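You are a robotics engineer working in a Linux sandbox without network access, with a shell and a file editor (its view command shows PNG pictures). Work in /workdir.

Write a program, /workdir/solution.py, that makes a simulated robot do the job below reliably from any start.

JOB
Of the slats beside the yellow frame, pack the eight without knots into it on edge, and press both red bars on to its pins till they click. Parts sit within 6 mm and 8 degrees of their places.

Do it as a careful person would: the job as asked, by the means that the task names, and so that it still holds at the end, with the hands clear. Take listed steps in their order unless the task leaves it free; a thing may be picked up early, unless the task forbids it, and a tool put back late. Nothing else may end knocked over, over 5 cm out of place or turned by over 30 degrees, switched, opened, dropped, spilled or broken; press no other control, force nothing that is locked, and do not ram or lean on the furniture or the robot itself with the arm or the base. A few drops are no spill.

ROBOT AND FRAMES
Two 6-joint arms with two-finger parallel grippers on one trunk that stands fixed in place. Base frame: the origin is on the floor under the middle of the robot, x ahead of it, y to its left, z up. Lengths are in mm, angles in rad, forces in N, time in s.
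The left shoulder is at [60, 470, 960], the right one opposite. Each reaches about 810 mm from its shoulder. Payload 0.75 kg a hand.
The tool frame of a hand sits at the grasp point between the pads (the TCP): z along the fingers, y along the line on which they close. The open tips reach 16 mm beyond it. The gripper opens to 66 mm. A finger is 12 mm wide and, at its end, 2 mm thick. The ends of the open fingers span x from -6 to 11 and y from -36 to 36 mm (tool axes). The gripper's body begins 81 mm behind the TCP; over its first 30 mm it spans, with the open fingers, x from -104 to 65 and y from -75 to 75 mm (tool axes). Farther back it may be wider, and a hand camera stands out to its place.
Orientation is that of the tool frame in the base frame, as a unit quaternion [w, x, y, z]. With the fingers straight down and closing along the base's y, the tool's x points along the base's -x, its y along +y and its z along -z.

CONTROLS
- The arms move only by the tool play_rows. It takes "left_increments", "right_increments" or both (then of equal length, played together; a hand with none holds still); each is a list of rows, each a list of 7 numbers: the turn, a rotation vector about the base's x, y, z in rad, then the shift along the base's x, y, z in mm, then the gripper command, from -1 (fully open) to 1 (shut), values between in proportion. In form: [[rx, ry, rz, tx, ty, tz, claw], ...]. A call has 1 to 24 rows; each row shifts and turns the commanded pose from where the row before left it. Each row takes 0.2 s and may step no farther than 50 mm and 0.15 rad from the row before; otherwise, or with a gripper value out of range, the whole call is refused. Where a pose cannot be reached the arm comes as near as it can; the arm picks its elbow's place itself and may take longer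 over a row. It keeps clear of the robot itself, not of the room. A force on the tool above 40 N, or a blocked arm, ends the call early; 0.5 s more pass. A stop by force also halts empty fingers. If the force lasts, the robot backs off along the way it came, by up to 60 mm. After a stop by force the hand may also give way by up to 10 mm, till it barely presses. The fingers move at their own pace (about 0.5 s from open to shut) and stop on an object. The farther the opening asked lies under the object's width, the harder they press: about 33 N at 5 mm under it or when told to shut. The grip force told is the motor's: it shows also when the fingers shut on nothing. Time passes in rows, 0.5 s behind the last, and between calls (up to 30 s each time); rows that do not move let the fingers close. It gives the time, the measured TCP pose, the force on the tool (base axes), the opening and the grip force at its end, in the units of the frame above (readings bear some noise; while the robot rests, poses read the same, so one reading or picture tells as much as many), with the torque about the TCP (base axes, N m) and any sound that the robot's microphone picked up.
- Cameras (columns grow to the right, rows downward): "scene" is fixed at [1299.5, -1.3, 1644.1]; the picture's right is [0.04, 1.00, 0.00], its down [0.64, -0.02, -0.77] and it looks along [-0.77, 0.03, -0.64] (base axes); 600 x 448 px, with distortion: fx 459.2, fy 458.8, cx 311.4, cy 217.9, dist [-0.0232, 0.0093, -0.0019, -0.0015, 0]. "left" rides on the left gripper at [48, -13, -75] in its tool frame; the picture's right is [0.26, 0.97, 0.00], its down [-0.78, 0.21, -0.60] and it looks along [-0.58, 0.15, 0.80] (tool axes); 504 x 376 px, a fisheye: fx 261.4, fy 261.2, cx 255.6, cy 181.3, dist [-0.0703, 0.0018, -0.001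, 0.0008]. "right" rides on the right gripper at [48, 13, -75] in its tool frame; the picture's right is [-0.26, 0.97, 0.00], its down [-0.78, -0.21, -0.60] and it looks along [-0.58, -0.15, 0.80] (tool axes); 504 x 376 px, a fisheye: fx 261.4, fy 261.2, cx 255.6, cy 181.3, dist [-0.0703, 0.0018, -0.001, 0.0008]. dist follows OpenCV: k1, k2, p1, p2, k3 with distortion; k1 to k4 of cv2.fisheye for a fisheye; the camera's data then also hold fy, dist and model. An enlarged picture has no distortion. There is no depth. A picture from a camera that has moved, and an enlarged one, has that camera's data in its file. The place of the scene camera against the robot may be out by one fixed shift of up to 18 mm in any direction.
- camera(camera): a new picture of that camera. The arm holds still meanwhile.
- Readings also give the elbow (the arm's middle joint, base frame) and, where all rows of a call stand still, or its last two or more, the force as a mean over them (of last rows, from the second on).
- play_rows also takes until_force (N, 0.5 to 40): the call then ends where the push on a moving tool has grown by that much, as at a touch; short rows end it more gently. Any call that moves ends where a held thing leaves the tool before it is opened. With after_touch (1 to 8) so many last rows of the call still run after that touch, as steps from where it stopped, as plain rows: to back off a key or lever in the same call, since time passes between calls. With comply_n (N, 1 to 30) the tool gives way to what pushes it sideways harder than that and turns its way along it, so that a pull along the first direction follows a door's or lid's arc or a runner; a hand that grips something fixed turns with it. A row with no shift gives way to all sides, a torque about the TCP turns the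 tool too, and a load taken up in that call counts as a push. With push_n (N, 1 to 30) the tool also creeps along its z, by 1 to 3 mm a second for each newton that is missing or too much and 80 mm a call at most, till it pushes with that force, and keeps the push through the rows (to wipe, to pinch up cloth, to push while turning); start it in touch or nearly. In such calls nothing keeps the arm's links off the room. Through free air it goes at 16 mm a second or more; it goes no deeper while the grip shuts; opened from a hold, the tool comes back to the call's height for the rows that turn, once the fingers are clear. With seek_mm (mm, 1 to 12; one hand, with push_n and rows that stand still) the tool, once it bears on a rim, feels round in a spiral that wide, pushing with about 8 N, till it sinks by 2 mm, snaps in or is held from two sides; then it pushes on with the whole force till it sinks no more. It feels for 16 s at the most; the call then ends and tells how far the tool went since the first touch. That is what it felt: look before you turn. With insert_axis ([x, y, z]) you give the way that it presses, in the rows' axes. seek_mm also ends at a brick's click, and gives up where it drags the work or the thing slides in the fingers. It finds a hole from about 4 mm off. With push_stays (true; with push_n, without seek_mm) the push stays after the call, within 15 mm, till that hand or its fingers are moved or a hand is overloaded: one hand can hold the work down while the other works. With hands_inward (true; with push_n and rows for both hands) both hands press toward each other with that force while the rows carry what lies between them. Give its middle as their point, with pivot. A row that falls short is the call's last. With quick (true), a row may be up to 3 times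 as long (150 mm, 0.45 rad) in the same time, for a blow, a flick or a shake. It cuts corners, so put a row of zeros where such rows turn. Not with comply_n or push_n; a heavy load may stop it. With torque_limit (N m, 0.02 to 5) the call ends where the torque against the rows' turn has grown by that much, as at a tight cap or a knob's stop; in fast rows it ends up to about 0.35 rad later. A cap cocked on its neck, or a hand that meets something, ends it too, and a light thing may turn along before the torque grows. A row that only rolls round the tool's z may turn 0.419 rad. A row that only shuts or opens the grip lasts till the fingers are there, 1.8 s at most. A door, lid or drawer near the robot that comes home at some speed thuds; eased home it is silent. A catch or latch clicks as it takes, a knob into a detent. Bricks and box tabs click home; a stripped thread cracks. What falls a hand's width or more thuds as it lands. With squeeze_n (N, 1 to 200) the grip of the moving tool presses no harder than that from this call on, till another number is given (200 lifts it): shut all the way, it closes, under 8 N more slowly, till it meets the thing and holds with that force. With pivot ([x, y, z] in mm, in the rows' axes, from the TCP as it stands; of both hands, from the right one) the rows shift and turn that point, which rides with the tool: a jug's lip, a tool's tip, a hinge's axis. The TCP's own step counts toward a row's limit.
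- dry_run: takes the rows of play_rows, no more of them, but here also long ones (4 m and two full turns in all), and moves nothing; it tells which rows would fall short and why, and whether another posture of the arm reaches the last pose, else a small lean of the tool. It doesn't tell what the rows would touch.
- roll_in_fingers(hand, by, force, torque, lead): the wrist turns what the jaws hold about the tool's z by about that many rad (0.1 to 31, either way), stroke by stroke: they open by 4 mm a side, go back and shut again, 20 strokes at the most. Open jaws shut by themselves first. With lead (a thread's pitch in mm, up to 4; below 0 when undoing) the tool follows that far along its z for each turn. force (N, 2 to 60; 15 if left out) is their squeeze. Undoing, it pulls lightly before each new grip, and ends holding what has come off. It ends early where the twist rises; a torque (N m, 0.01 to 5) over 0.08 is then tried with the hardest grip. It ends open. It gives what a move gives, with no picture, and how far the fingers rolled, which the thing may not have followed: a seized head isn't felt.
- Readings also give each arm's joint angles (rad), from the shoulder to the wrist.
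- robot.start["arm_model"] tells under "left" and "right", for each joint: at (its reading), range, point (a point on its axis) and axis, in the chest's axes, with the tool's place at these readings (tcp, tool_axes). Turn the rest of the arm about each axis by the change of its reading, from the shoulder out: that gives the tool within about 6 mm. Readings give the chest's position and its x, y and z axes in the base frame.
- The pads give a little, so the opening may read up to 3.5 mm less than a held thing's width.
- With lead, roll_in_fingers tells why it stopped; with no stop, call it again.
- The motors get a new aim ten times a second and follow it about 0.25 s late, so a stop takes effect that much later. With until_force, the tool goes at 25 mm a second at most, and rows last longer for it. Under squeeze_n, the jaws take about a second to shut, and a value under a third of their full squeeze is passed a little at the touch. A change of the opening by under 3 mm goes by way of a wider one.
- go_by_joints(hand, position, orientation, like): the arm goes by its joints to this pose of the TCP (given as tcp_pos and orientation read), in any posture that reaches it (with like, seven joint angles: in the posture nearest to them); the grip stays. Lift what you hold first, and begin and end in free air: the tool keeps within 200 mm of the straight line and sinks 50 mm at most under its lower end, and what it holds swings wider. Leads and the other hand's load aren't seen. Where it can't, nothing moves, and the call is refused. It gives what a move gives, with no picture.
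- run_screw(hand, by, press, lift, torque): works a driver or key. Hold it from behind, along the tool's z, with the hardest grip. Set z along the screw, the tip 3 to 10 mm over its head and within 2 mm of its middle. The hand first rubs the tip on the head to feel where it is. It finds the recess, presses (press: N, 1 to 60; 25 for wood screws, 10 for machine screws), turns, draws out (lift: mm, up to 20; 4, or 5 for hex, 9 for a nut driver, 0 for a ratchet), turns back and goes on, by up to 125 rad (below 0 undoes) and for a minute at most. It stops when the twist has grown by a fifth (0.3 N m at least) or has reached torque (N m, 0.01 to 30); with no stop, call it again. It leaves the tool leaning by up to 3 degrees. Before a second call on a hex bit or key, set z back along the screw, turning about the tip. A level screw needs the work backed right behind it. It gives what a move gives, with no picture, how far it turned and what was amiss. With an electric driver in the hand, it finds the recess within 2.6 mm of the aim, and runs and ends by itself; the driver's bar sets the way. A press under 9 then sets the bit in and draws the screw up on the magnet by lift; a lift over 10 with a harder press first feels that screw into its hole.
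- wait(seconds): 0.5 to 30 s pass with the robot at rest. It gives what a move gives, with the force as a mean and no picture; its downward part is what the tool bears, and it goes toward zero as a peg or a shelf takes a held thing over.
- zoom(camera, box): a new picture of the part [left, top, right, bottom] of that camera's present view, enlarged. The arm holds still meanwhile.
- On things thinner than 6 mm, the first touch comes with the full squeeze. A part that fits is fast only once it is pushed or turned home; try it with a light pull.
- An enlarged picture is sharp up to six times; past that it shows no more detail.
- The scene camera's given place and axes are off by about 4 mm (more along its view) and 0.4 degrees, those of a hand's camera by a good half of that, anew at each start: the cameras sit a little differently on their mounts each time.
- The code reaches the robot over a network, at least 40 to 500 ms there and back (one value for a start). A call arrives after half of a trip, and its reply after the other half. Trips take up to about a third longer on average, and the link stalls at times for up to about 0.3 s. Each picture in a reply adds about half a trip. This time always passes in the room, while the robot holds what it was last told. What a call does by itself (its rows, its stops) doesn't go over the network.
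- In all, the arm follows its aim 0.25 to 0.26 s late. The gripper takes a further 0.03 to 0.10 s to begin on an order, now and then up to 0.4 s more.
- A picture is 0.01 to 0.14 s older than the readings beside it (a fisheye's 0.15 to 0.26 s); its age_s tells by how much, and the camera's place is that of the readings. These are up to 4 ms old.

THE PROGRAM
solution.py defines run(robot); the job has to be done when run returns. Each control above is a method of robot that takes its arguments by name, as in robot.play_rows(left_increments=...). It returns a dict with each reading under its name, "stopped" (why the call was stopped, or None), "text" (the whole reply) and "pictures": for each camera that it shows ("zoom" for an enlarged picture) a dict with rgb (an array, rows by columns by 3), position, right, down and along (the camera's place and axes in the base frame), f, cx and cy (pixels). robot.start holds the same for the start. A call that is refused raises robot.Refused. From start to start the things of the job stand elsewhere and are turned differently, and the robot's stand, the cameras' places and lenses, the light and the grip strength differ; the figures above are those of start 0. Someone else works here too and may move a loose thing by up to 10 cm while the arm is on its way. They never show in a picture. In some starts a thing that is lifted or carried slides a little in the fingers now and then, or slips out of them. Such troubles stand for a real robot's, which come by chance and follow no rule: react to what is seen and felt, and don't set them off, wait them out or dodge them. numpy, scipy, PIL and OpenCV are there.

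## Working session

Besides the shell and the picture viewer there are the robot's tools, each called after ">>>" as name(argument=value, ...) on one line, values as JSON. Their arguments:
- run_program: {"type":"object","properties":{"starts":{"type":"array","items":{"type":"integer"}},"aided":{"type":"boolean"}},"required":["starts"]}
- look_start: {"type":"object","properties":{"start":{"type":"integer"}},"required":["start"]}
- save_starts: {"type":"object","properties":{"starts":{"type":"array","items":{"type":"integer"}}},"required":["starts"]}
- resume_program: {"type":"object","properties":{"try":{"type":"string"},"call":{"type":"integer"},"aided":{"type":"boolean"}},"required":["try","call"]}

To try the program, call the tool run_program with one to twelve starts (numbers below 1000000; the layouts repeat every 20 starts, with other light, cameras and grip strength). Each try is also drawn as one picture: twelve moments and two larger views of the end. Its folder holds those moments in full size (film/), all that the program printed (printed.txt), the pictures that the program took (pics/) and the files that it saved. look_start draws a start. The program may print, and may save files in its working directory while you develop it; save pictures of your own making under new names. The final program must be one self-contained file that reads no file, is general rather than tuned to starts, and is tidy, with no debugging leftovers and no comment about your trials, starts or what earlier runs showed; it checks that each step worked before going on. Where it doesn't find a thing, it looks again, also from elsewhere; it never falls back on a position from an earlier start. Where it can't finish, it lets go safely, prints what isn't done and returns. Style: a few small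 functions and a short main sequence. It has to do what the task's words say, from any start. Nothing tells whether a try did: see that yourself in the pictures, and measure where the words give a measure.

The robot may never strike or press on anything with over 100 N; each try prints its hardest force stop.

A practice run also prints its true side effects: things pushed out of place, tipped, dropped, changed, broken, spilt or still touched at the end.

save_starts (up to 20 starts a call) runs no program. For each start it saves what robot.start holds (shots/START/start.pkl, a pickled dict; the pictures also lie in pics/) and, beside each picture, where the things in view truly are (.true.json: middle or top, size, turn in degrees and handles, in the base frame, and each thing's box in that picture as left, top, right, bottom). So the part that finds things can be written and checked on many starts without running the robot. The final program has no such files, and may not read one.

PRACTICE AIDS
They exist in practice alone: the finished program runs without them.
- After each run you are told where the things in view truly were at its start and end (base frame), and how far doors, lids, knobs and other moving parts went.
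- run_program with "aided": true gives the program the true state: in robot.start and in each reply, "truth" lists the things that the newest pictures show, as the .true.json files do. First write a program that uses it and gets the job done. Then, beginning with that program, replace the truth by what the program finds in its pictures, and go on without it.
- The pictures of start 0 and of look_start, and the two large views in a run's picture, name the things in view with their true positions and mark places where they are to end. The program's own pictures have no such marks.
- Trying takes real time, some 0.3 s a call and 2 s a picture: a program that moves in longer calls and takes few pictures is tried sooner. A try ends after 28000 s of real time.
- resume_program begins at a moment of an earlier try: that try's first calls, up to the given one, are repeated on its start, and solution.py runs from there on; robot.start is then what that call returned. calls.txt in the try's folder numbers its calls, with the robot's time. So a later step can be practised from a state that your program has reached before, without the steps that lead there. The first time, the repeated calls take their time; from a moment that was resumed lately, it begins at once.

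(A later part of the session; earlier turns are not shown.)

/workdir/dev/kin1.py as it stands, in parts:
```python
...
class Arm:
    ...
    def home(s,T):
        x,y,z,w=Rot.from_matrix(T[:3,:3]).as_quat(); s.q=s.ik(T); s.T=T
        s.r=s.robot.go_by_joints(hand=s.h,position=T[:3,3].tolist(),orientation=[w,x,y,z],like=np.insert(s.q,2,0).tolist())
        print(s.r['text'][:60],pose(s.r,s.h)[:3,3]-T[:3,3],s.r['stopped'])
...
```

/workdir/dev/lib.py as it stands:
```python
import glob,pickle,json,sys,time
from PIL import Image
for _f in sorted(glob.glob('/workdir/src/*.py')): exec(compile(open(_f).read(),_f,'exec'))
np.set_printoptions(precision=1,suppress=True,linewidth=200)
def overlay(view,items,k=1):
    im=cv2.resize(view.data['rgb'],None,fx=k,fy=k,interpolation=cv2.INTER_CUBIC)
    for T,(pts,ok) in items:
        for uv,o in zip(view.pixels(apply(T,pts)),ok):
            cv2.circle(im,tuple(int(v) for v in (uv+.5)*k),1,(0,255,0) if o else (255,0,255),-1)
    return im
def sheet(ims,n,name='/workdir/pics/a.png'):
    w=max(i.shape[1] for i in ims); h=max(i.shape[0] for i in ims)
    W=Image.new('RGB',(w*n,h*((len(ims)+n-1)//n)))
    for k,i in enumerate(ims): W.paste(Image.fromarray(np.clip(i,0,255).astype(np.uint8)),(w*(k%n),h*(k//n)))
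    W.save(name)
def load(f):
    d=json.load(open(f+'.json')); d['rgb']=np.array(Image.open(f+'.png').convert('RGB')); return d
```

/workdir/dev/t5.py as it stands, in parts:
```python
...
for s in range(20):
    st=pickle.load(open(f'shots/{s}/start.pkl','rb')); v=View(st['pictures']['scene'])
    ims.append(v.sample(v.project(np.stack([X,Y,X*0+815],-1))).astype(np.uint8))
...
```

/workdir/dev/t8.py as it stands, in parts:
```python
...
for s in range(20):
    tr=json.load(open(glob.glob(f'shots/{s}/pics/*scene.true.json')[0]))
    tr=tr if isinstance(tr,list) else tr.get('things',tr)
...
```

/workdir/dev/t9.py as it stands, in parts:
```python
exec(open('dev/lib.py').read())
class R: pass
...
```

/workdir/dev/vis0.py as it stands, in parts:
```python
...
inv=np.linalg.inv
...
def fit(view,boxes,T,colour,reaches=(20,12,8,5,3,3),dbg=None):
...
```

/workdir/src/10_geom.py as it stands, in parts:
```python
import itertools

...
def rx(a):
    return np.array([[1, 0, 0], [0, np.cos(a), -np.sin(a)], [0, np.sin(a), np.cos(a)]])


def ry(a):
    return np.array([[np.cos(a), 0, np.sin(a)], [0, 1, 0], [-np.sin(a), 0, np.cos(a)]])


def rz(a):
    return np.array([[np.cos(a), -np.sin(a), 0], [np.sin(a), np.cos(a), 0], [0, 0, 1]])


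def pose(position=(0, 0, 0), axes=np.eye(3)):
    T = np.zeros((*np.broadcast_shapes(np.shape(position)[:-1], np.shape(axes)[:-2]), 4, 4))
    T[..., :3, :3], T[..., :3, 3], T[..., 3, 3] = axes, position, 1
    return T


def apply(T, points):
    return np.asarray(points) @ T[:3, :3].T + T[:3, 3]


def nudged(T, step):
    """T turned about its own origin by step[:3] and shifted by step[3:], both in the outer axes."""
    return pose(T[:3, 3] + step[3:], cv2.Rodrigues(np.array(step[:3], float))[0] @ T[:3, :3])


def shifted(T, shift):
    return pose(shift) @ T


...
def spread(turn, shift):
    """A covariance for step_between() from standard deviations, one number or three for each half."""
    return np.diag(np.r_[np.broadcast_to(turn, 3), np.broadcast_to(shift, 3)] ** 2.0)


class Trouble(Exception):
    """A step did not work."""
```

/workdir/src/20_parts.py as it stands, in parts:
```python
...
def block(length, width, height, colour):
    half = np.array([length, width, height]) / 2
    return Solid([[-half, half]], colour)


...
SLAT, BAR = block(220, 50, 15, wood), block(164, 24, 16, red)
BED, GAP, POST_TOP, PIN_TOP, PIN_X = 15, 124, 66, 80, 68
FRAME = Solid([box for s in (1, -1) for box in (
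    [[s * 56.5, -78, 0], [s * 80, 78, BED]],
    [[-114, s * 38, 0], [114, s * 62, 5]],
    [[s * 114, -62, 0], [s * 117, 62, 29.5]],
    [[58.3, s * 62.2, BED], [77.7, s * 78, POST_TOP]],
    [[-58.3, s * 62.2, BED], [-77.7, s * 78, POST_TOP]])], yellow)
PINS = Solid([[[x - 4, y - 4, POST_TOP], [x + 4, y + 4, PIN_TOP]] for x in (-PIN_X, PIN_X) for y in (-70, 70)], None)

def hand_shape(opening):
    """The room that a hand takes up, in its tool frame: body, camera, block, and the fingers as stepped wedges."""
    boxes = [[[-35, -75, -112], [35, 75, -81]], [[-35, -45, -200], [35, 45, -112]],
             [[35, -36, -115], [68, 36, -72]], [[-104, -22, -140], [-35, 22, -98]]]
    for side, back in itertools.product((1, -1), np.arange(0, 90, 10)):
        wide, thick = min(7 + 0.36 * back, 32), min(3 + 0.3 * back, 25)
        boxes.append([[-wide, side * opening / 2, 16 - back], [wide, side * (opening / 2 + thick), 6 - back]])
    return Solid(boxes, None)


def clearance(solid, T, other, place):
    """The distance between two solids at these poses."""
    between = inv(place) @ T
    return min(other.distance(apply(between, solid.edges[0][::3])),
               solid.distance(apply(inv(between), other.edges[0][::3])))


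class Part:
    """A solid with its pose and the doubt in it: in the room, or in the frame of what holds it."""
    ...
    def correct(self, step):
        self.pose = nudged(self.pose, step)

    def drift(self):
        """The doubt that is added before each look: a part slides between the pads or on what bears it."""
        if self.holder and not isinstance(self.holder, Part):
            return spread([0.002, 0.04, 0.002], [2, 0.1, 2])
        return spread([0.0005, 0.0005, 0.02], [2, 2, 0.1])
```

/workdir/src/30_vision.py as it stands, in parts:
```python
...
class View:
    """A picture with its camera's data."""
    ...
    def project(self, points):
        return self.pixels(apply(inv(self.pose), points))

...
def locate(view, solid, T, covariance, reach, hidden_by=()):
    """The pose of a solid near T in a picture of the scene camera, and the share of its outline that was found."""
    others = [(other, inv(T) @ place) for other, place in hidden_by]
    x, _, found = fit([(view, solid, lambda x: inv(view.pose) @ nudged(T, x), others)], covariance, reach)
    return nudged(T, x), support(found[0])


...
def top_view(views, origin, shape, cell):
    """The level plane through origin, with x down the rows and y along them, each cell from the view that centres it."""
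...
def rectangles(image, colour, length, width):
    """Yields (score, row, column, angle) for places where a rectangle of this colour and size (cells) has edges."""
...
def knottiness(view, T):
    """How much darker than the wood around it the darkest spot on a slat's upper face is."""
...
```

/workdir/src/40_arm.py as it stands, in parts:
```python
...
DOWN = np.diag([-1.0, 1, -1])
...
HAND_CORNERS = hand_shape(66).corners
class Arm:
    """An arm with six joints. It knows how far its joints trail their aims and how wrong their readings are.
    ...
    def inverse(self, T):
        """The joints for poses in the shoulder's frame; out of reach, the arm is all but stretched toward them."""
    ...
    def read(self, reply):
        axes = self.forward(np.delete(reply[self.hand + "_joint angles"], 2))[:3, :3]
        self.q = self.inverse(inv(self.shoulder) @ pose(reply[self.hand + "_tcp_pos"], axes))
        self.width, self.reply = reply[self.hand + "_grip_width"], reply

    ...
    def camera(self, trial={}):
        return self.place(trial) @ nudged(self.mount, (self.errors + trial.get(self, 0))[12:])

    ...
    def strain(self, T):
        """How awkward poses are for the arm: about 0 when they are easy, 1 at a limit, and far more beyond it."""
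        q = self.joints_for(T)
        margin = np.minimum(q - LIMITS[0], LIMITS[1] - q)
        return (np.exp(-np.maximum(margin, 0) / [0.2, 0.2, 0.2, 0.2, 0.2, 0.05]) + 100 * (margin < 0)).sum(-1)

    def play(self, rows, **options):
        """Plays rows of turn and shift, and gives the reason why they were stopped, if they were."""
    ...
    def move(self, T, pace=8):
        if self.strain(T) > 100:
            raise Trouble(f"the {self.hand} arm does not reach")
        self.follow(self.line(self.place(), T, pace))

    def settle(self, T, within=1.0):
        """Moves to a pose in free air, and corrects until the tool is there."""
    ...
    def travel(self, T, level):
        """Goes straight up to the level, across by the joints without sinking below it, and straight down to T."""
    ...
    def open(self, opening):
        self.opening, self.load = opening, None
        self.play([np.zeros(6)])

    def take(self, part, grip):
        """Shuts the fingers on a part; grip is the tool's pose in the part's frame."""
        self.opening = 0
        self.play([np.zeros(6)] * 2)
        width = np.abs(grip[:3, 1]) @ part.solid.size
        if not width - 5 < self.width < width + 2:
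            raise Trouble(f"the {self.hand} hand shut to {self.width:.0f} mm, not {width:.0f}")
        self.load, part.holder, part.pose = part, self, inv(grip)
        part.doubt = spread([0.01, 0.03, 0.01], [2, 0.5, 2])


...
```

View /workdir/pics/a.png

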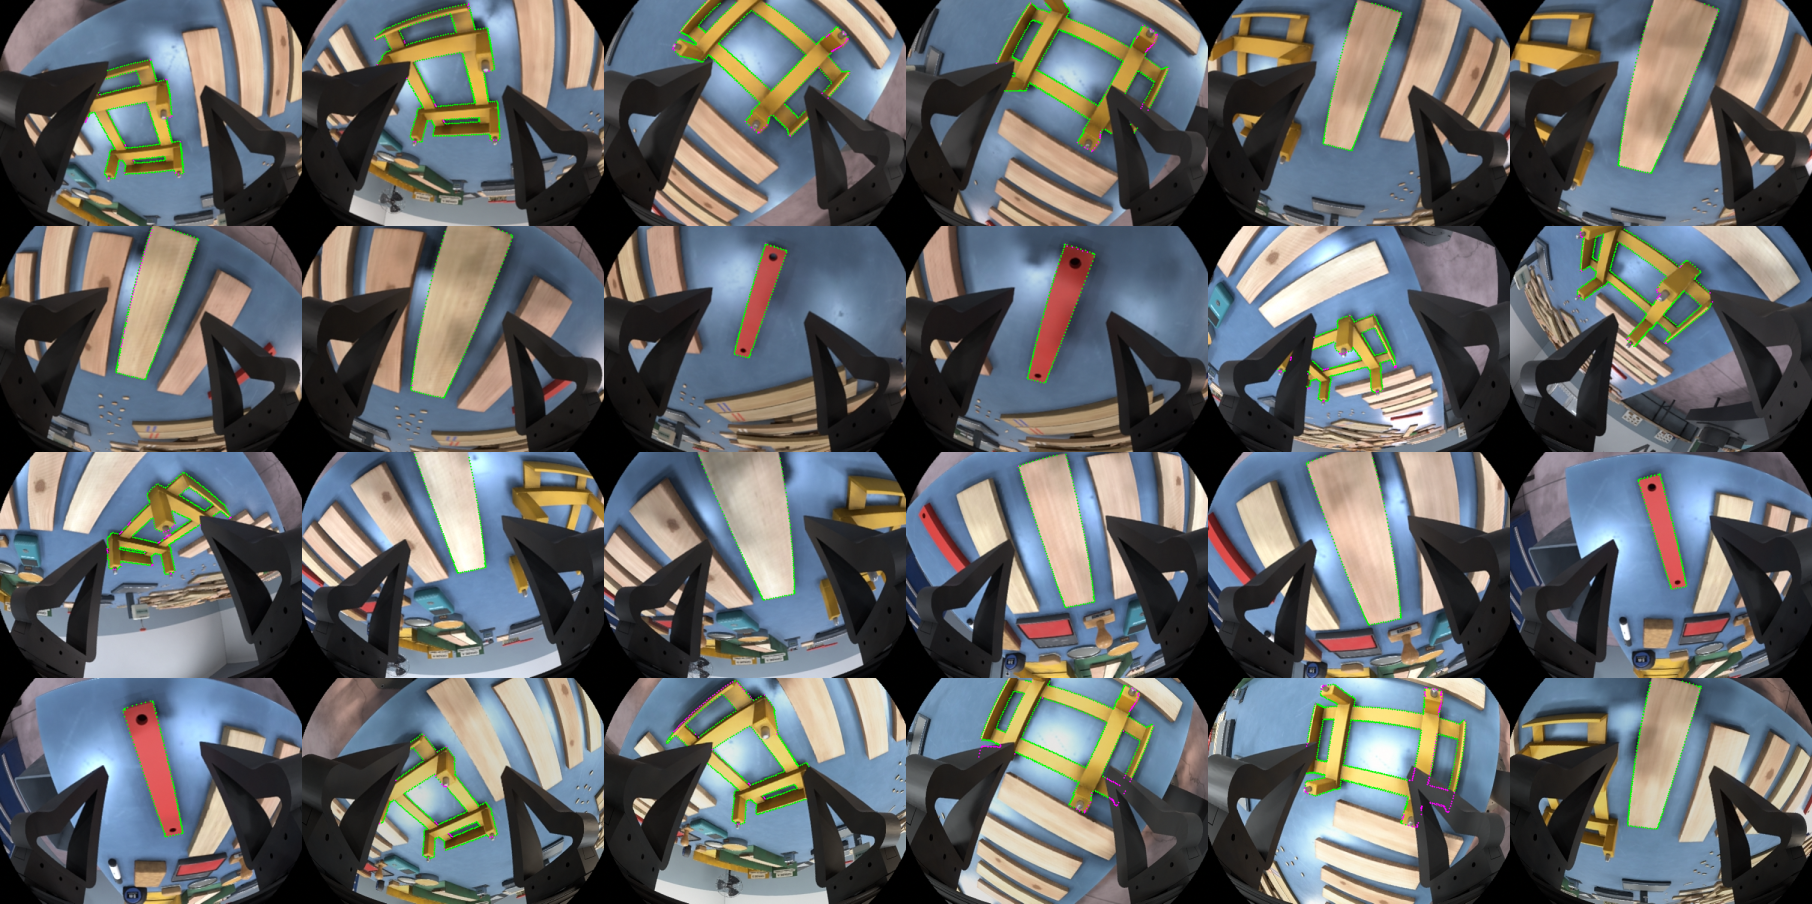

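```bash
cd /workdir && cat > src/50_bench.py <<'E'


# ---------------------------------------------------------------- what is where

class Bench:
    """The arms and the parts, all in the frame of the scene camera's data."""

    def __init__(self, robot):
        self.robot, self.arms = robot, [Arm(robot, "left"), Arm(robot, "right")]
        self.scene = View(robot.start["pictures"]["scene"])
        self.frame, self.table = None, 800
        self.slats, self.knotty, self.bars, self.packed, self.clipped = [], [], [], [], []

    @property
    def level(self):
        """The height above which things are carried."""
        return self.table + PIN_TOP + 18

    def zoom(self, points):
        uv, size = self.scene.project(points), self.scene.rgb.shape[1::-1]
        box = np.clip([uv.min(0) - 8, uv.max(0) + 8], 0, size).astype(int)
        return View(self.robot.zoom(camera="scene", box=box.ravel().tolist())["pictures"]["zoom"])

    def park(self, arm):
        arm.travel(pose([330, arm.side * 400, self.table + 230], DOWN), self.level)

    def find_frame(self):
        """Finds the frame anew, and with it the height of the table."""
        rough = find_frame(View(self.robot.camera(camera="scene")["pictures"]["scene"]), self.table)
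        inside = [(part.solid, rough @ part.pose) for part in self.packed + self.clipped]
        view = self.zoom(apply(rough, 1.2 * FRAME.corners))
        doubt = spread([0.005, 0.005, 0.1], [20, 20, 1 if self.frame else 20])
        T, share = locate(view, FRAME, rough, doubt, 14, inside)
        if share < 0.5:
            raise Trouble("the frame is not found")
        self.frame = self.frame or Part(FRAME, T, None)
        self.frame.pose, self.frame.doubt, self.table = T, spread(0.003, 1), T[2, 3]

    def survey(self):
        """Finds the frame and the slats and bars that lie on the table."""
        for arm in self.arms:
            self.park(arm)
        self.find_frame()
        centre = self.frame.pose[:3, 3] * [1, 0, 1]
        views = [self.zoom(centre + [[x, y + dy, 15] for x in (-260, 180) for dy in (-150, 150)])
                 for y in range(-650, 651, 260)]
        origin = centre + [-300, -800, 15]
        image = top_view(views, origin, (280, 800), 2)
        found = {SLAT: [], BAR: []}
        for solid in found:
            for score, row, column, angle in rectangles(image, solid.colour, *(solid.size[:2] // 2).astype(int)):
                T = pose(origin + [2 * row, 2 * column, -solid.size[2] / 2], rz(angle))
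                view = min(views, key=lambda view: norm(view.project(T[:3, 3]) / view.rgb.shape[1::-1] - 0.5))
                T, share = locate(view, solid, T, spread([0.002, 0.002, 0.05], [5, 5, 1]), 6, [(FRAME, self.frame.pose)])
                free = all(clearance(solid, T, part.solid, part.pose) > -3 for part in [self.frame, *found[solid]])
                if free and (share > 0.6 or score > 28):
                    found[solid].append(Part(solid, T, spread([0.003, 0.003, 0.01], 1)))
                    found[solid][-1].knotty = solid is SLAT and knottiness(view, T) > 0.23
        self.slats = [slat for slat in found[SLAT] if not slat.knotty]
        self.knotty, self.bars = [slat for slat in found[SLAT] if slat.knotty], found[BAR]

    def look(self, arms, parts, reach=16):
        """Corrects the parts' poses and the arms' errors from the arms' cameras and an enlarged scene picture."""
        eyes = [(View(self.robot.camera(camera=arm.hand)["pictures"][arm.hand]), arm) for arm in arms]
        eyes.append((self.zoom(np.vstack([apply(part.place(), part.solid.corners) for part in parts])), None))
        unknowns = list(dict.fromkeys([*parts, *arms, *(part.holder for part in parts if part.holder)]))
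        cuts = np.cumsum([len(thing.doubt) for thing in unknowns])[:-1]

        def sight(view, arm, part):
            def place(x):
                trial = dict(zip(unknowns, np.split(x, cuts)))
                return inv(arm.camera(trial) if arm else view.pose) @ part.place(trial)
            others = {self.frame, *self.packed, *self.clipped, *parts} - {part}
            hands = [(hand_shape(one.width), inv(part.place()) @ one.place()) for one in self.arms if one is not arm]
            return view, part.solid, place, hands + [(one.solid, inv(part.place()) @ one.place()) for one in others]

        sights = [sight(view, arm, part) for part in parts for view, arm in eyes]
        doubt = block_diag(*(thing.doubt + thing.drift() for thing in unknowns))
        for widen in (1, 2.5):
            x, covariance, found = fit(sights, doubt * widen ** 2, reach * widen)
            if min(map(support, found[::len(eyes)])) > 0.45:
                break
        else:
            raise Trouble("a part is not where it was expected")
        for thing, index in zip(unknowns, np.split(np.arange(len(x)), cuts)):
            thing.correct(x[index])
            thing.doubt = covariance[np.ix_(index, index)]

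    def calibrate(self, arm):
        """Looks at the frame with the hand turned in different ways, which shows the arm's errors."""
        way = self.frame.pose[:3, 3] - arm.shoulder[:3, 3]
        heading = rz(np.arctan2(way[1], way[0]))
        for back, lean, roll, reach in (170, 0.1, 0, 50), (130, 0.5, 1.3, 25), (60, 0.6, 2.5, 25):
            axes = heading @ ry(-lean) @ rz(-arm.side * roll) @ DOWN
            spots = [pose(self.frame.pose[:3, 3] + heading @ [-back - more, 0, 125], axes) for more in range(0, 300, 20)]
            arm.travel(next(T for T in spots if arm.strain(T) < 1), self.level)
            self.look([arm], [self.frame], reach)
        self.park(arm)
E
cat > src/60_plan.py <<'E'


# ---------------------------------------------------------------- choosing grips and poses

FACE, EDGE, HALF_TURN = rx(np.pi), rx(np.pi / 2), pose(axes=rz(np.pi))
LEANS = np.radians(np.arange(0, 46, 5))
EDGE_DEPTH = 13


def back(distance):
    return pose([0, 0, -distance])


def grip(solid, side, along, depth, lean, roll=0):
    """The tool's pose in a part's frame: the tips go depth deep from this side, and the hand leans toward -x."""
    tip = [along, 0, depth - np.abs(side[:, 2]) @ solid.size / 2 - 6 * np.sin(lean)]
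    return pose(axes=side) @ pose(tip, ry(lean) @ rz(roll)) @ back(16)


def middle_grips(solid):
    """(cost, grip) for the grips with which a part goes into its place."""
    side, depth = (EDGE, EDGE_DEPTH) if solid is SLAT else (FACE, 12.5)
    return [(0.6 * lean, grip(solid, side, 5 * np.sin(lean), depth, lean)) for lean in LEANS]


def end_grips(solid, other):
    """(cost, grip) for grips across the width near either end, which leave room for a second hand's grip.

    The third item turns the other grip so that it leans toward the other end.
    """
    options = []
    for share, lean, roll in itertools.product((0.5, 0.66, 0.8), LEANS[::3], (0, np.pi)):
        G = grip(solid, FACE, -share * solid.size[0] / 2, 12.5, lean, roll)
        room = clearance(hand_shape(solid.size[1] + 12), G, hand_shape(span(solid, other) + 20), HALF_TURN @ other)
        if room > 10 and not (roll and lean > 0.3):
            options.append((0.4 * lean + 0.3 * share + 0.1 * roll + 4 / room, G))
    return options


def span(solid, G):
    """How wide a part is between the fingers."""
    return np.abs(G[:3, 1]) @ solid.size


def rate(arm, places, grips):
    """The least cost of holding a part at each of these places, also lifted off them, and the index of that grip."""
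    tools = np.asarray(places)[..., None, :, :] @ [G for _, G in grips]
    costs = [cost for cost, _ in grips] + arm.strain(tools) + 0.3 * arm.strain(shifted(tools, [0, 0, 60]))
    return costs.min(-1), costs.argmin(-1)


def plan_pick(bench, arm, part, grips):
    """The cost of the best way to pick a part up; the part's pose, turned end for end if need be; and the grip."""
    hand = hand_shape(part.solid.size[1] + 9)
    options = []
    for T, (cost, G) in itertools.product((part.pose, part.pose @ HALF_TURN), grips):
        room = min(clearance(hand, T @ G, solid, bench.frame.pose) for solid in (FRAME, PINS))
        options.append((rate(arm, T, [(cost, G)])[0] + 0.3 * max(0, 8 - room), T, G))
    return min(options, key=lambda option: option[0])


def plan_meeting(bench, giver, taker, G):
    """The cost and the pose of the giver's load that suit both arms best, low over the table."""
    part = giver.load
    grips = {giver: inv(part.pose), taker: G}
    corners = np.vstack([part.solid.corners, *(apply(T, HAND_CORNERS[::2]) for T in grips.values())])
    random = np.random.default_rng(0)
    turns, spots = Rotation.random(4000, random), random.uniform([0, -150], [60, 150], (4000, 2))
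    for width in (0.2, 0.1, 0.04, 0):
        axes = turns.as_matrix()
        height = -(axes[:, 2] @ corners.T).min(1)
        places = pose(np.c_[spots + [bench.row, 0], bench.level + height], axes)
        costs = 0.005 * height + sum(arm.strain(places @ T) + 0.3 * arm.strain(places @ T @ back(70))
                                     for arm, T in grips.items())
        best = np.repeat(np.argsort(costs)[:20], 75)
        turns = Rotation.from_rotvec(random.normal(0, width, (len(best), 3))) * turns[best]
        spots = np.clip(spots[best] + random.normal(0, 150 * width, (len(best), 2)), [0, -150], [60, 150])
    return costs.min(), places[costs.argmin()]


def slot(side, face, height=0, tilt=0):
    """A slat's pose in the frame, standing against a face at this y, with its top tilted to the given side."""
    axes = rx(np.pi / 2 - side * tilt)
    return pose([0, face, BED + height] + axes @ [0, 25, -side * 7.5], axes)


def seat(side, x, height=0):
    """A bar's pose in the frame, with its -x end to the given side."""
    return pose([x, 0, POST_TOP + 8 + height], rz(-side * np.pi / 2))


def plan_frame(bench, arm):
    """Where the frame should stand so that the arm reaches all places in it; as near as may be to where it is."""
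    steps = np.array(list(itertools.product(np.arange(-0.2, 0.21, 0.1), range(0, -81, -20), range(0, 141, 20))))
    places = pose(bench.frame.pose[:3, 3] + steps[:, [1, 2, 2]] * [1, arm.side, 0],
                  [rz(turn) @ bench.frame.pose[:3, :3] for turn in steps[:, 0]])
    costs = 0.002 * norm(steps * [150, 1, 1], axis=1) + 0.5 * (np.abs(steps).max(1) > 1e-6)
    costs += rate(arm, places @ slot(arm.side, -arm.side * GAP / 2), middle_grips(SLAT))[0]
    costs += rate(arm, places @ seat(arm.side, PIN_X), middle_grips(BAR))[0]
    loose = [part for part in bench.slats + bench.knotty + bench.bars if not part.holder]
    for index in np.argsort(costs):
        T = places[index]
        if np.abs(steps[index]).max() < 1e-6:
            return None
        if T[0, 3] > bench.row - 15 and all(clearance(FRAME, T, part.solid, part.pose) > 15 for part in loose):
            return T
E
cat > src/70_steps.py <<'E'


# ---------------------------------------------------------------- the steps

def pick(bench, arm, part, grips):
    """Picks a part up from the table with the best of these grips."""
    _, part.pose, G = plan_pick(bench, arm, part, grips)
    arm.opening = span(part.solid, G) + 9
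    arm.travel(shifted(part.pose @ G, [0, 0, 70]), bench.level)
    bench.look([arm], [part])
    arm.settle(shifted(part.pose @ G, [0, 0, 22]), 2)
    bench.look([arm], [part], 8)
    arm.settle(shifted(part.pose @ G, [0, 0, 18]), 1.5)
    arm.move(part.pose @ G, 5)
    arm.take(part, G)
    arm.move(shifted(arm.place(), [0, 0, 30]))


def hand_over(bench, giver, taker, G):
    """Passes the giver's load to the taker, who grips it from the other end."""
    part = giver.load
    held, plans = HALF_TURN @ inv(part.pose), []
    for turn in (np.eye(3), rx(np.pi))[:1 + (span(part.solid, G) < 20)]:
        part.pose = inv(pose(axes=turn) @ held)
        plans.append((*plan_meeting(bench, giver, taker, G), part.pose))
    _, T, part.pose = min(plans, key=lambda plan: plan[0])
    giver.travel(T @ inv(part.pose), bench.level)
    taker.opening = min(66, span(part.solid, G) + 20)
    taker.travel(part.place() @ G @ back(70), bench.level)
    bench.look([taker, giver], [part])
    taker.settle(part.place() @ G @ back(22), 2)
    bench.look([taker], [part], 8)
    taker.settle(part.place() @ G)
    taker.take(part, G)
    giver.open(min(66, giver.width + 16))
    giver.move(giver.place() @ back(70))
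    bench.park(giver)


def fetch(bench, part, place):
    """Brings a part into the placer's hand, gripped so that it reaches this place in the frame."""
    placer, helper = bench.placer, bench.helper
    grips = middle_grips(part.solid)

    def last_grip():
        return grips[rate(placer, bench.frame.pose @ place, grips)[1]][1]

    if (part.pose[1, 3] - bench.frame.pose[1, 3]) * placer.side > 0:
        if part.solid is BAR and plan_pick(bench, placer, part, [(0, last_grip())])[0] < 1.5:
            return pick(bench, placer, part, [(0, last_grip())])
        relay = grip(part.solid, FACE, -0.3 * part.solid.size[0], 12.5, 0.6)
        pick(bench, placer, part, end_grips(part.solid, relay))
        hand_over(bench, placer, helper, relay)
    else:
        pick(bench, helper, part, end_grips(part.solid, last_grip()))
    if not bench.packed:
        draw_frame_near(bench)
    hand_over(bench, helper, placer, last_grip())


def draw_frame_near(bench):
    """Draws the empty frame by its nearest post, if the placer would not reach all places in it."""
    arm, frame = bench.placer, bench.frame
    goal = plan_frame(bench, arm)
    if goal is None:
        return
    bench.park(bench.helper)
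    post = block(19.4, 15.8, 2 * POST_TOP, yellow)
    grips = [(0.6 * lean, pose([-PIN_X, arm.side * 70, 0]) @ grip(post, FACE, 0, 30, lean)) for lean in LEANS]
    G = grips[rate(arm, frame.pose, grips)[1]][1]
    arm.opening = 36
    arm.travel(shifted(frame.pose @ G, [0, 0, 60]), bench.level)
    bench.look([arm], [frame])
    arm.settle(frame.pose @ G, 2)
    arm.shut(post.size[1])
    arm.move(goal @ G, 4)
    arm.open(36)
    arm.move(shifted(arm.place(), [0, 0, 60]))
    bench.park(arm)
    bench.find_frame()


def pack(bench, slat):
    """Stands a slat in the frame against those that are there."""
    arm, frame, side = bench.placer, bench.frame, bench.placer.side
    face = side * (15 * len(bench.packed) - GAP / 2)
    fetch(bench, slat, slot(side, face))
    last = len(bench.packed) == 7
    gap, tilt = (2, 0) if last else (7, 0.06)

    def tool(gap, height):
        return frame.pose @ slot(side, face + side * gap, height, tilt) @ inv(slat.pose)

    arm.travel(tool(gap, 72), bench.level)
    bench.look([arm], [slat, frame])
    arm.settle(tool(gap, 56))
    bench.look([arm], [slat, frame], 6)
    arm.settle(tool(gap, 55), 0.6)
    tips = apply(inv(slat.pose), [[-6, 0, 16], [6, 0, 16]])
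    height = 26 - tips[:, 1].min() if bench.packed else 2
    arm.move(tool(gap, height + 4), 5)
    if not last:
        bench.look([arm], [slat, frame], 6)
        arm.settle(tool(3, height))
        arm.move(tool(-3, height), 3)
    else:
        arm.move(tool(gap, height), 3)
    arm.open(24)
    slat.holder, slat.pose, slat.doubt = frame, slot(side, face), spread(0.03, 2)
    arm.move(shifted(arm.place(), [0, 0, 45]))
    arm.open(66)
    bench.look([arm], [slat, frame], 10)
    bench.slats.remove(slat)
    bench.packed.append(slat)
    bench.park(arm)


def clip(bench, bar, x):
    """Sets a bar on the pins at this x and presses it home."""
    arm, frame, side = bench.placer, bench.frame, bench.placer.side
    fetch(bench, bar, seat(side, x))

    def tool(height):
        return frame.pose @ seat(side, x, height) @ inv(bar.pose)

    arm.travel(tool(32), bench.level)
    bench.look([arm], [bar, frame])
    arm.settle(tool(18))
    bench.look([arm], [bar, frame], 6)
    arm.settle(tool(16), 0.6)
    arm.move(tool(0), 3)
    arm.open(40)
    bar.holder, bar.pose = frame, seat(side, x)
    arm.move(shifted(arm.place(), [0, 0, 45]))
    bench.bars.remove(bar)
    bench.clipped.append(bar)
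    bench.park(arm)


def run(robot):
    bench = Bench(robot)
    bench.survey()
    bench.row = np.median([slat.pose[0, 3] for slat in bench.slats])
    bench.helper, bench.placer = sorted(bench.arms, key=lambda arm: arm.side * bench.frame.pose[1, 3])
    for arm in bench.arms:
        bench.calibrate(arm)
    while len(bench.packed) < 8:
        middle = bench.frame.pose[1, 3] + 30 * bench.placer.side
        try:
            pack(bench, min(bench.slats, key=lambda slat: abs(slat.pose[1, 3] - middle)))
        except Trouble as trouble:
            print(trouble)
            if any(arm.load for arm in bench.arms):
                return
            bench.survey()
    for x in (PIN_X, -PIN_X):
        clip(bench, max(bench.bars, key=lambda bar: -bar.pose[1, 3] * bench.placer.side), x)
E
python - <<'E'
s=open('/workdir/src/40_arm.py').read()
s=s.replace('''    def take(self, part, grip):
        """Shuts the fingers on a part; grip is the tool's pose in the part's frame."""
        self.opening = 0
        self.play([np.zeros(6)] * 2)
        width = np.abs(grip[:3, 1]) @ part.solid.size
        if not width - 5 < self.width < width + 2:
            raise Trouble(f"the {self.hand} hand shut to {self.width:.0f} mm, not {width:.0f}")
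''','''    def shut(self, width):
        self.opening = 0
        self.play([np.zeros(6)] * 2)
        if not width - 5 < self.width < width + 2:
            raise Trouble(f"the {self.hand} hand shut to {self.width:.0f} mm, not {width:.0f}")

    def take(self, part, grip):
        """Shuts the fingers on a part; grip is the tool's pose in the part's frame."""
        self.shut(span(part.solid, grip))
''')
open('/workdir/src/40_arm.py','w').write(s)
s=open('/workdir/src/20_parts.py').read()
s=s.replace('''def hand_shape(opening):''','''@functools.cache
def hand_shape(opening):''')
open('/workdir/src/20_parts.py','w').write(s)
s=open('/workdir/src/10_geom.py').read()
s=s.replace('import itertools','import functools\nimport itertools')
open('/workdir/src/10_geom.py','w').write(s)
s=open('/workdir/src/50_bench.py').read()
s=s.replace('hand_shape(one.width)','hand_shape(round(one.width))')
open('/workdir/src/50_bench.py','w').write(s)
E
cat > dev/fake.py <<'E'
# kinematic dry run of the plan on the true layouts; reports clearances and strains
exec(open('dev/lib.py').read())
class Fake:
    def __init__(s,start): s.start=start; s.r=dict(start); s.T={}; s.t=0; s.min={}; s.bench=None; s.tag=''
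    def note(s,k,v):
        if v<s.min.get(k,(1e9,))[0]: s.min[k]=(round(float(v),2),s.tag)
    def put(s,h,T):
        a=[x for x in s.bench.arms if x.hand==h][0]; s.T[h]=T; q=a.inverse(inv(a.shoulder)@T)
        s.r[h+'_tcp_pos']=T[:3,3]; s.r[h+'_joint angles']=np.insert(q,2,0); s.r['stopped']=None
        s.note('q4',q[4]); s.note('q5',3.05-abs(q[5])); s.note('q2',q[2])
        return a
    def go_by_joints(s,hand,position,orientation,like):
        s.put(hand,pose(position,Rotation.from_quat(np.roll(orientation,-1)).as_matrix())); return s.r
    def play_rows(s,**k):
        (key,rows),=k.items(); h=key.split('_')[0]; s.t+=.7+.2*len(rows); b=s.bench
        for i,r in enumerate(rows):
            assert norm(r[:3])<=.15 and norm(r[3:6])<=50
            a=s.put(h,nudged(s.T[h],np.array(r[:6]))); T=s.T[h]
            if i%2 or b.frame is None: continue
            o=[x for x in b.arms if x is not a][0]; H=hand_shape(round(a.width)); O=hand_shape(round(o.width))
            if norm(o.place()[:3,3]-T[:3,3])<400:
                s.note('hh',clearance(H,T,O,o.place()))
                if o.load and o.load.holder is o and s.tag.endswith('travel'): s.note('hl',clearance(H,T,o.load.solid,o.load.place()))
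                if a.load and a.load.holder is a and s.tag.endswith('travel'): s.note('hl',clearance(O,o.place(),a.load.solid,T@a.load.pose))
            if T[2,3]<950 and not s.tag.startswith('draw'): s.note('hf',min(clearance(H,T,x,b.frame.pose) for x in(FRAME,PINS)))
            s.note('z',apply(T,HAND_CORNERS)[:,2].min()-800)
        g=rows[-1][6]
        if g<1: s.r[h+'_grip_width']=33*(1-g)
        return s.r
def tagged(f):
    def g(self,*a,**k):
        fr=sys._getframe(1); n=fr.f_code.co_name
        if n!='g' and n!='settle': robot.tag=f'{n}{len(robot.bench.packed)}.{f.__name__}'
        if f.__name__!='shut': robot.note('strain',-self.strain(a[0]))
        else: robot.r[self.hand+'_grip_width']=a[0]
        return f(self,*a,**k)
    return g
for n in('move','settle','travel','shut'): setattr(Arm,n,tagged(getattr(Arm,n)))
Bench.look=lambda *a,**k:None
_init=Bench.__init__
def init(self,robot):
    _init(self,robot); robot.bench=self
    for a in self.arms: a.lags*=0
Bench.__init__=init
def survey(b):
    if b.frame: raise SystemExit('resurvey')
    for a in b.arms: b.park(a)
    for t in tr:
        T=pose(t['centre'],rz(np.radians(t.get('yaw',0))))
        if 'frame' in t['name']: b.frame=Part(FRAME,pose(np.array(t['centre'])-[0,0,40],rz(np.radians(t['yaw']%180-90))),None)
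        if 'clean' in t['name']: b.slats.append(Part(SLAT,T,None))
        if 'knotty' in t['name']: b.knotty.append(Part(SLAT,T,None))
        if 'keeper' in t['name']: b.bars.append(Part(BAR,T,None))
Bench.survey=survey
_pf=plan_frame
def plan_frame(b,a):
    T=_pf(b,a); b.goal=T
    if T is not None: info.append(('drag',(T-b.frame.pose)[:2,3].round(),round(np.degrees(heading(T)-heading(b.frame.pose)))))
    return T
def ff(b): b.frame.pose=b.goal
Bench.find_frame=ff
_take=Arm.take
def take(a,p,G):
    info.append(f"{a.hand[0]}{'e' if span(p.solid,G)<20 else ''}{abs(G[0,3]+16*G[0,2]):.0f}/{np.degrees(np.arcsin(abs(G[0,2]))):.0f}{'f' if G[0,0]<0 else ''}"); _take(a,p,G)
Arm.take=take
for s in map(int,sys.argv[1:]):
    start=pickle.load(open(f'shots/{s}/start.pkl','rb')); tr=json.load(open(glob.glob(f'shots/{s}/pics/*scene.true.json')[0]))
    tr=tr if isinstance(tr,list) else tr['things']
    robot=Fake(start); info=[]; t0=time.time()
    try: run(robot)
    except (Trouble,SystemExit,ValueError) as e: print('FAIL',repr(e),robot.tag)
    print(s,round(robot.t),round(time.time()-t0),robot.min); print('   ',*info)
E
python dev/fake.py 0 10
```

```text
0 1012 20 {'strain': (-1.01, 'pick8.move'), 'q4': (0.21, 'pick8.move'), 'q5': (0.27, 'hand_over8.travel'), 'q2': (0.63, 'pick1.travel'), 'z': (1.63, 'take7.shut'), 'hf': (3.66, 'take1.shut'), 'hh': (24.27, 'take8.shut'), 'hl': (38.23, 'hand_over4.travel')}
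    l55/0 r66/34 ('drag', array([  0., 100.]), 6) le1/10 l88/0 r66/34 le0/5 l55/0 r66/34 le0/5 r88/0 le0/5 l55/0 r66/34 le0/0 r88/0 le0/0 r73/0 le0/0 r73/0 le0/0 r66/30 l2/25 l0/0
10 1006 15 {'strain': (-0.65, 'calibrate0.travel'), 'q4': (0.51, 'pick8.move'), 'q5': (0.13, 'pick4.travel'), 'q2': (0.59, 'hand_over1.travel'), 'z': (1.79, 'pick4.move'), 'hf': (12.99, 'take0.shut'), 'hh': (22.51, 'hand_over8.move'), 'hl': (38.43, 'hand_over2.travel')}
    l73/0 r66/34 ('drag', array([-60.,  80.]), 11) le2/30 l55/0 r66/34 le2/25 l55/0 r66/34 le2/20 r88/15 le1/15 l73/0 r66/34 le1/15 r88/0 le1/10 r73/0 le1/10 r88/0 le0/5 r54/15 l4/45 l0/0
```

```bash
cd /workdir && sed -i 's/costs = 0.002 \* norm(steps \* \[150, 1, 1\], axis=1) + 0.5 \* /costs = 0.004 * norm(steps * [150, 1, 1], axis=1) + 0.7 * /' src/60_plan.py && (python dev/fake.py 0 1 2 3 4 5 6 7 8 9 > /tmp/a.txt & python dev/fake.py 11 12 13 14 15 16 17 18 19 > /tmp/b.txt; wait); cat /tmp/a.txt /tmp/b.txt | sed "s/'//g; s/hand_over/ho/g; s/array//g"
```

```text
0 1006 22 {strain: (-0.53, clip8.move), q4: (0.48, calibrate0.travel), q5: (0.26, ho4.travel), q2: (0.74, park8.travel), z: (1.63, take7.shut), hf: (17.4, ho2.settle), hh: (22.85, ho8.move), hl: (38.23, ho6.travel)}
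    l55/0 r66/34 le2/30 r88/0 le2/25 l55/0 r66/34 le2/20 l55/0 r66/34 le2/20 r73/0 le1/15 r73/0 le1/15 l55/0 r66/34 le1/10 r73/0 le1/10 r54/15 l4/45 l0/0
1 906 19 {strain: (-0.3, calibrate0.travel), q4: (0.45, calibrate0.travel), q5: (0.34, ho1.move), q2: (0.94, pack0.travel), z: (1.71, take3.shut), hf: (11.74, pick0.move), hh: (15.8, ho8.move), hl: (45.3, ho2.travel)}
    l55/0 r66/34 le2/25 r88/0 le2/25 l55/0 r66/34 le2/20 r73/0 le1/15 l55/0 r66/34 le1/10 r73/0 le1/10 l55/0 r66/34 le0/5 r88/0 le0/0 r66/15 l3/35 l0/0
2 922 21 {strain: (-0.33, calibrate0.travel), q4: (0.43, calibrate0.travel), q5: (0.29, ho6.settle), q2: (0.96, clip8.move), z: (1.74, take3.shut), hf: (10.23, take1.shut), hh: (24.19, ho8.settle), hl: (10.81, ho2.travel)}
    l55/0 r66/34 le2/20 r88/15 le1/15 l55/0 r66/34 le1/10 r73/0 le1/10 l55/0 r66/34 le0/5 r73/0 le0/0 l55/0 r66/34 le0/0 r88/0 le0/0 r66/30 l2/25 l0/0
3 1027 22 {strain: (-0.24, clip8.move), q4: (0.57, calibrate0.travel), q5: (0.23, ho6.travel), q2: (0.77, ho4.travel), z: (1.66, pick6.move), hf: (8.22, pick1.move), hh: (24.99, ho8.move), hl: (35.79, ho2.travel)}
    l73/0 r66/34 (drag, ([  0., 100.]), 6) le2/25 l55/0 r66/34 le2/20 l55/0 r66/34 le2/20 r73/15 le1/15 l55/0 r66/34 le1/10 r73/0 le1/10 r73/0 le0/5 r73/0 le0/5 r66/15 l3/40 l0/0
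4 908 22 {strain: (-0.43, calibrate0.travel), q4: (0.38, calibrate0.travel), q5: (0.29, ho2.travel), q2: (1.03, clip8.move), z: (1.62, pick4.move), hf: (6.53, pick1.move), hh: (17.16, take1.shut), hl: (16.52, ho2.travel)}
    l55/0 r66/34 le0/5 r55/0 le0/0 l55/0 r66/34 le0/0 r73/0 le0/0 l55/15 r66/34 le0/0 r88/0 le0/0 l55/0 r66/34 le0/0 r88/0 le0/0 r66/45 l0/5 l0/0
5 1011 21 {strain: (-0.26, calibrate0.travel), q4: (0.53, calibrate0.travel), q5: (0.17, ho7.travel), q2: (0.84, ho4.travel), z: (1.64, take7.shut), hf: (7.73, pick1.move), hh: (24.22, ho8.settle), hl: (34.79, ho4.travel)}
    l55/0 r66/34 (drag, ([-20., 100.]), 6) le1/15 l73/0 r66/34 le1/10 l55/0 r66/34 le1/10 r88/15 le0/5 l55/0 r66/34 le0/5 r88/0 le0/0 r88/0 le0/0 r88/0 le0/0 r66/30 l2/25 l0/0
6 1016 22 {strain: (-0.48, calibrate0.travel), q4: (0.51, pick8.settle), q5: (0.26, ho7.travel), q2: (0.75, calibrate0.travel), z: (1.51, take1.shut), hf: (8.84, pick1.move), hh: (27.88, take8.shut), hl: (37.19, ho2.travel)}
    l73/0 r66/34 (drag, ([-40., 100.]), 11) le1/10 l88/0 r66/34 le1/10 l55/0 r66/34 le0/5 r88/15 le0/5 l55/0 r66/34 le0/0 r88/0 le0/0 r73/0 le0/0 r88/0 le0/0 r41/45 l2/25 l0/0
7 1011 19 {strain: (-0.43, pick8.move), q4: (0.49, pick8.settle), q5: (0.18, ho7.travel), q2: (0.44, ho2.travel), z: (0.98, take1.shut), hf: (10.89, pick0.move), hh: (31.15, ho6.settle), hl: (35.39, ho3.travel)}
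    l88/45 r66/34 (drag, ([-40.,  80.]), 6) le1/10 l88/45 r66/34 le0/5 r88/45 le0/5 l55/0 r66/34 le0/0 l55/0 r66/34 le0/0 r88/0 le0/0 r73/0 le0/0 r88/0 le0/0 r66/45 l1/15 l0/0
8 930 23 {strain: (-0.44, pick8.travel), q4: (0.39, calibrate0.travel), q5: (0.29, ho2.travel), q2: (1.0, clip8.move), z: (1.68, pick3.move), hf: (9.87, pick0.move), hh: (18.07, take8.shut), hl: (10.4, ho0.travel)}
    l55/0 r66/34 le1/10 r73/0 le0/5 l55/0 r66/34 le0/0 r73/0 le0/0 l55/0 r66/34 le0/0 r73/0 le0/0 l55/0 r66/34 le0/0 r88/0 le0/0 r54/45 l1/10 l0/0
9 971 18 {strain: (-0.3, calibrate0.travel), q4: (0.45, calibrate0.travel), q5: (0.28, ho1.travel), q2: (0.91, pack1.travel), z: (1.73, take5.shut), hf: (6.46, pick0.move), hh: (15.81, ho8.move), hl: (39.48, ho2.travel)}
    l55/0 r66/34 le2/25 r88/0 le2/20 l55/0 r66/34 le1/15 r73/0 le1/15 l55/0 r66/34 le1/10 r73/0 le0/5 l55/0 r66/34 le0/5 r73/0 le0/5 r66/15 l3/35 l0/0
11 1002 23 {strain: (-0.66, clip8.move), q4: (0.52, pick8.move), q5: (0.15, ho3.travel), q2: (0.44, pack0.travel), z: (1.71, pick3.move), hf: (5.16, pack0.settle), hh: (22.41, ho8.move), hl: (37.41, ho0.travel)}
    r73/15 l66/34 (drag, ([  0., -80.]), -11) re4/45 r55/0 l66/34 re4/45 l88/15 re4/45 r73/0 l66/34 re3/40 l73/15 re3/35 r55/0 l66/34 re2/30 l73/0 re2/25 l55/0 re2/20 l54/15 r4/45 r2/20
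12 976 19 {strain: (-0.29, pick8.move), q4: (0.53, park0.travel), q5: (0.41, pack0.travel), q2: (0.91, ho1.travel), z: (1.75, take4.shut), hf: (20.91, ho1.travel), hh: (29.38, take8.shut), hl: (21.74, ho0.travel)}
    r55/0 l66/34 (drag, ([ -60., -100.]), 0) re0/5 r55/0 l66/34 re0/0 r55/0 l66/34 re0/0 l88/0 re0/0 r55/0 l66/34 re0/0 l73/0 re0/0 l88/0 re0/0 l88/0 re0/0 l66/45 r1/10 r0/0
13 1036 23 {strain: (-0.24, clip8.move), q4: (0.67, calibrate0.travel), q5: (0.19, pick3.travel), q2: (0.73, ho1.travel), z: (1.67, pick3.move), hf: (9.1, pick0.move), hh: (22.45, ho6.settle), hl: (38.89, ho5.travel)}
    r55/0 l66/34 (drag, ([ -40., -100.]), -6) re3/35 r55/0 l66/34 re2/30 l73/0 re2/25 r55/0 l66/34 re2/20 l73/0 re1/15 r55/0 l66/34 re1/15 l55/0 re1/10 l73/0 re0/5 l66/15 r3/40 r0/5
14 997 22 {strain: (-0.62, calibrate0.travel), q4: (0.54, ho8.travel), q5: (0.16, ho7.travel), q2: (0.68, calibrate0.travel), z: (1.68, take7.shut), hf: (7.96, take1.shut), hh: (31.17, take6.shut), hl: (37.39, ho4.travel)}
    l88/0 r66/34 (drag, ([-40., 100.]), 6) le1/15 l73/0 r66/34 le1/10 l55/0 r66/34 le1/10 r73/15 le0/5 l55/0 r66/34 le0/5 r88/0 le0/0 r73/0 le0/0 r88/0 le0/0 r54/45 l2/30 l0/0
15 1004 21 {strain: (-0.26, calibrate0.travel), q4: (0.48, calibrate0.travel), q5: (0.28, ho3.travel), q2: (0.76, pack1.travel), z: (1.66, pick3.move), hf: (9.23, pack0.move), hh: (15.88, ho8.move), hl: (37.76, ho6.travel)}
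    l55/0 r66/34 le3/40 r73/0 le3/35 l55/0 r66/34 le2/30 r55/0 le2/25 l55/0 r66/34 le2/20 r73/0 le1/15 l55/0 r66/34 le1/10 r73/0 le0/5 r66/15 l3/35 l0/5
FAIL Trouble(the left arm does not reach) pick8.travel
16 913 20 {strain: (-101.61, pick8.travel), q4: (0.58, calibrate0.travel), q5: (0.27, ho6.travel), q2: (0.82, park0.travel), z: (1.72, pick6.move), hf: (20.78, calibrate0.travel), hh: (30.99, take7.shut), hl: (38.32, ho4.travel)}
    r55/0 l66/34 (drag, ([ -60., -100.]), 6) re1/10 r55/0 l66/34 re1/10 r55/0 l66/34 re0/5 l88/15 re0/5 r55/0 l66/34 re0/0 l88/0 re0/0 l73/0 re0/0 l73/0 re0/0
17 972 21 {strain: (-0.27, pick1.move), q4: (0.51, take1.shut), q5: (0.3, pack4.travel), q2: (1.07, clip8.move), z: (1.06, pick1.move), hf: (13.45, take1.shut), hh: (29.44, ho8.settle), hl: (16.74, ho0.travel)}
    l55/0 r66/34 (drag, ([-80., 120.]), 6) le0/5 l88/15 r66/34 le0/0 l55/0 r66/34 le0/0 r88/0 le0/0 l55/0 r66/34 le0/0 r73/0 le0/0 r88/0 le0/0 r88/0 le0/0 r66/45 l1/10 l0/0
18 931 22 {strain: (-0.37, pick1.travel), q4: (0.42, calibrate0.travel), q5: (0.17, ho2.travel), q2: (0.75, pick1.travel), z: (1.78, pick3.move), hf: (20.77, calibrate0.travel), hh: (24.23, ho8.settle), hl: (45.29, ho2.travel)}
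    l55/0 r66/34 le2/20 r55/15 le1/15 l55/0 r66/34 le1/10 r73/0 le0/5 l55/0 r66/34 le0/5 l55/0 r66/34 le0/0 r73/0 le0/0 r73/0 le0/0 r66/30 l2/25 l0/0
19 1013 22 {strain: (-0.27, calibrate0.travel), q4: (0.51, park0.travel), q5: (0.17, ho7.travel), q2: (0.93, calibrate0.travel), z: (1.61, take1.shut), hf: (15.27, pick0.move), hh: (31.16, ho6.settle), hl: (34.16, ho2.travel)}
    l88/0 r66/34 (drag, ([-40., 100.]), 6) le0/5 l88/15 r66/34 le0/5 l55/0 r66/34 le0/0 r88/15 le0/0 l55/0 r66/34 le0/0 r88/0 le0/0 r73/0 le0/0 r88/0 le0/0 r66/45 l1/15 l0/0
```

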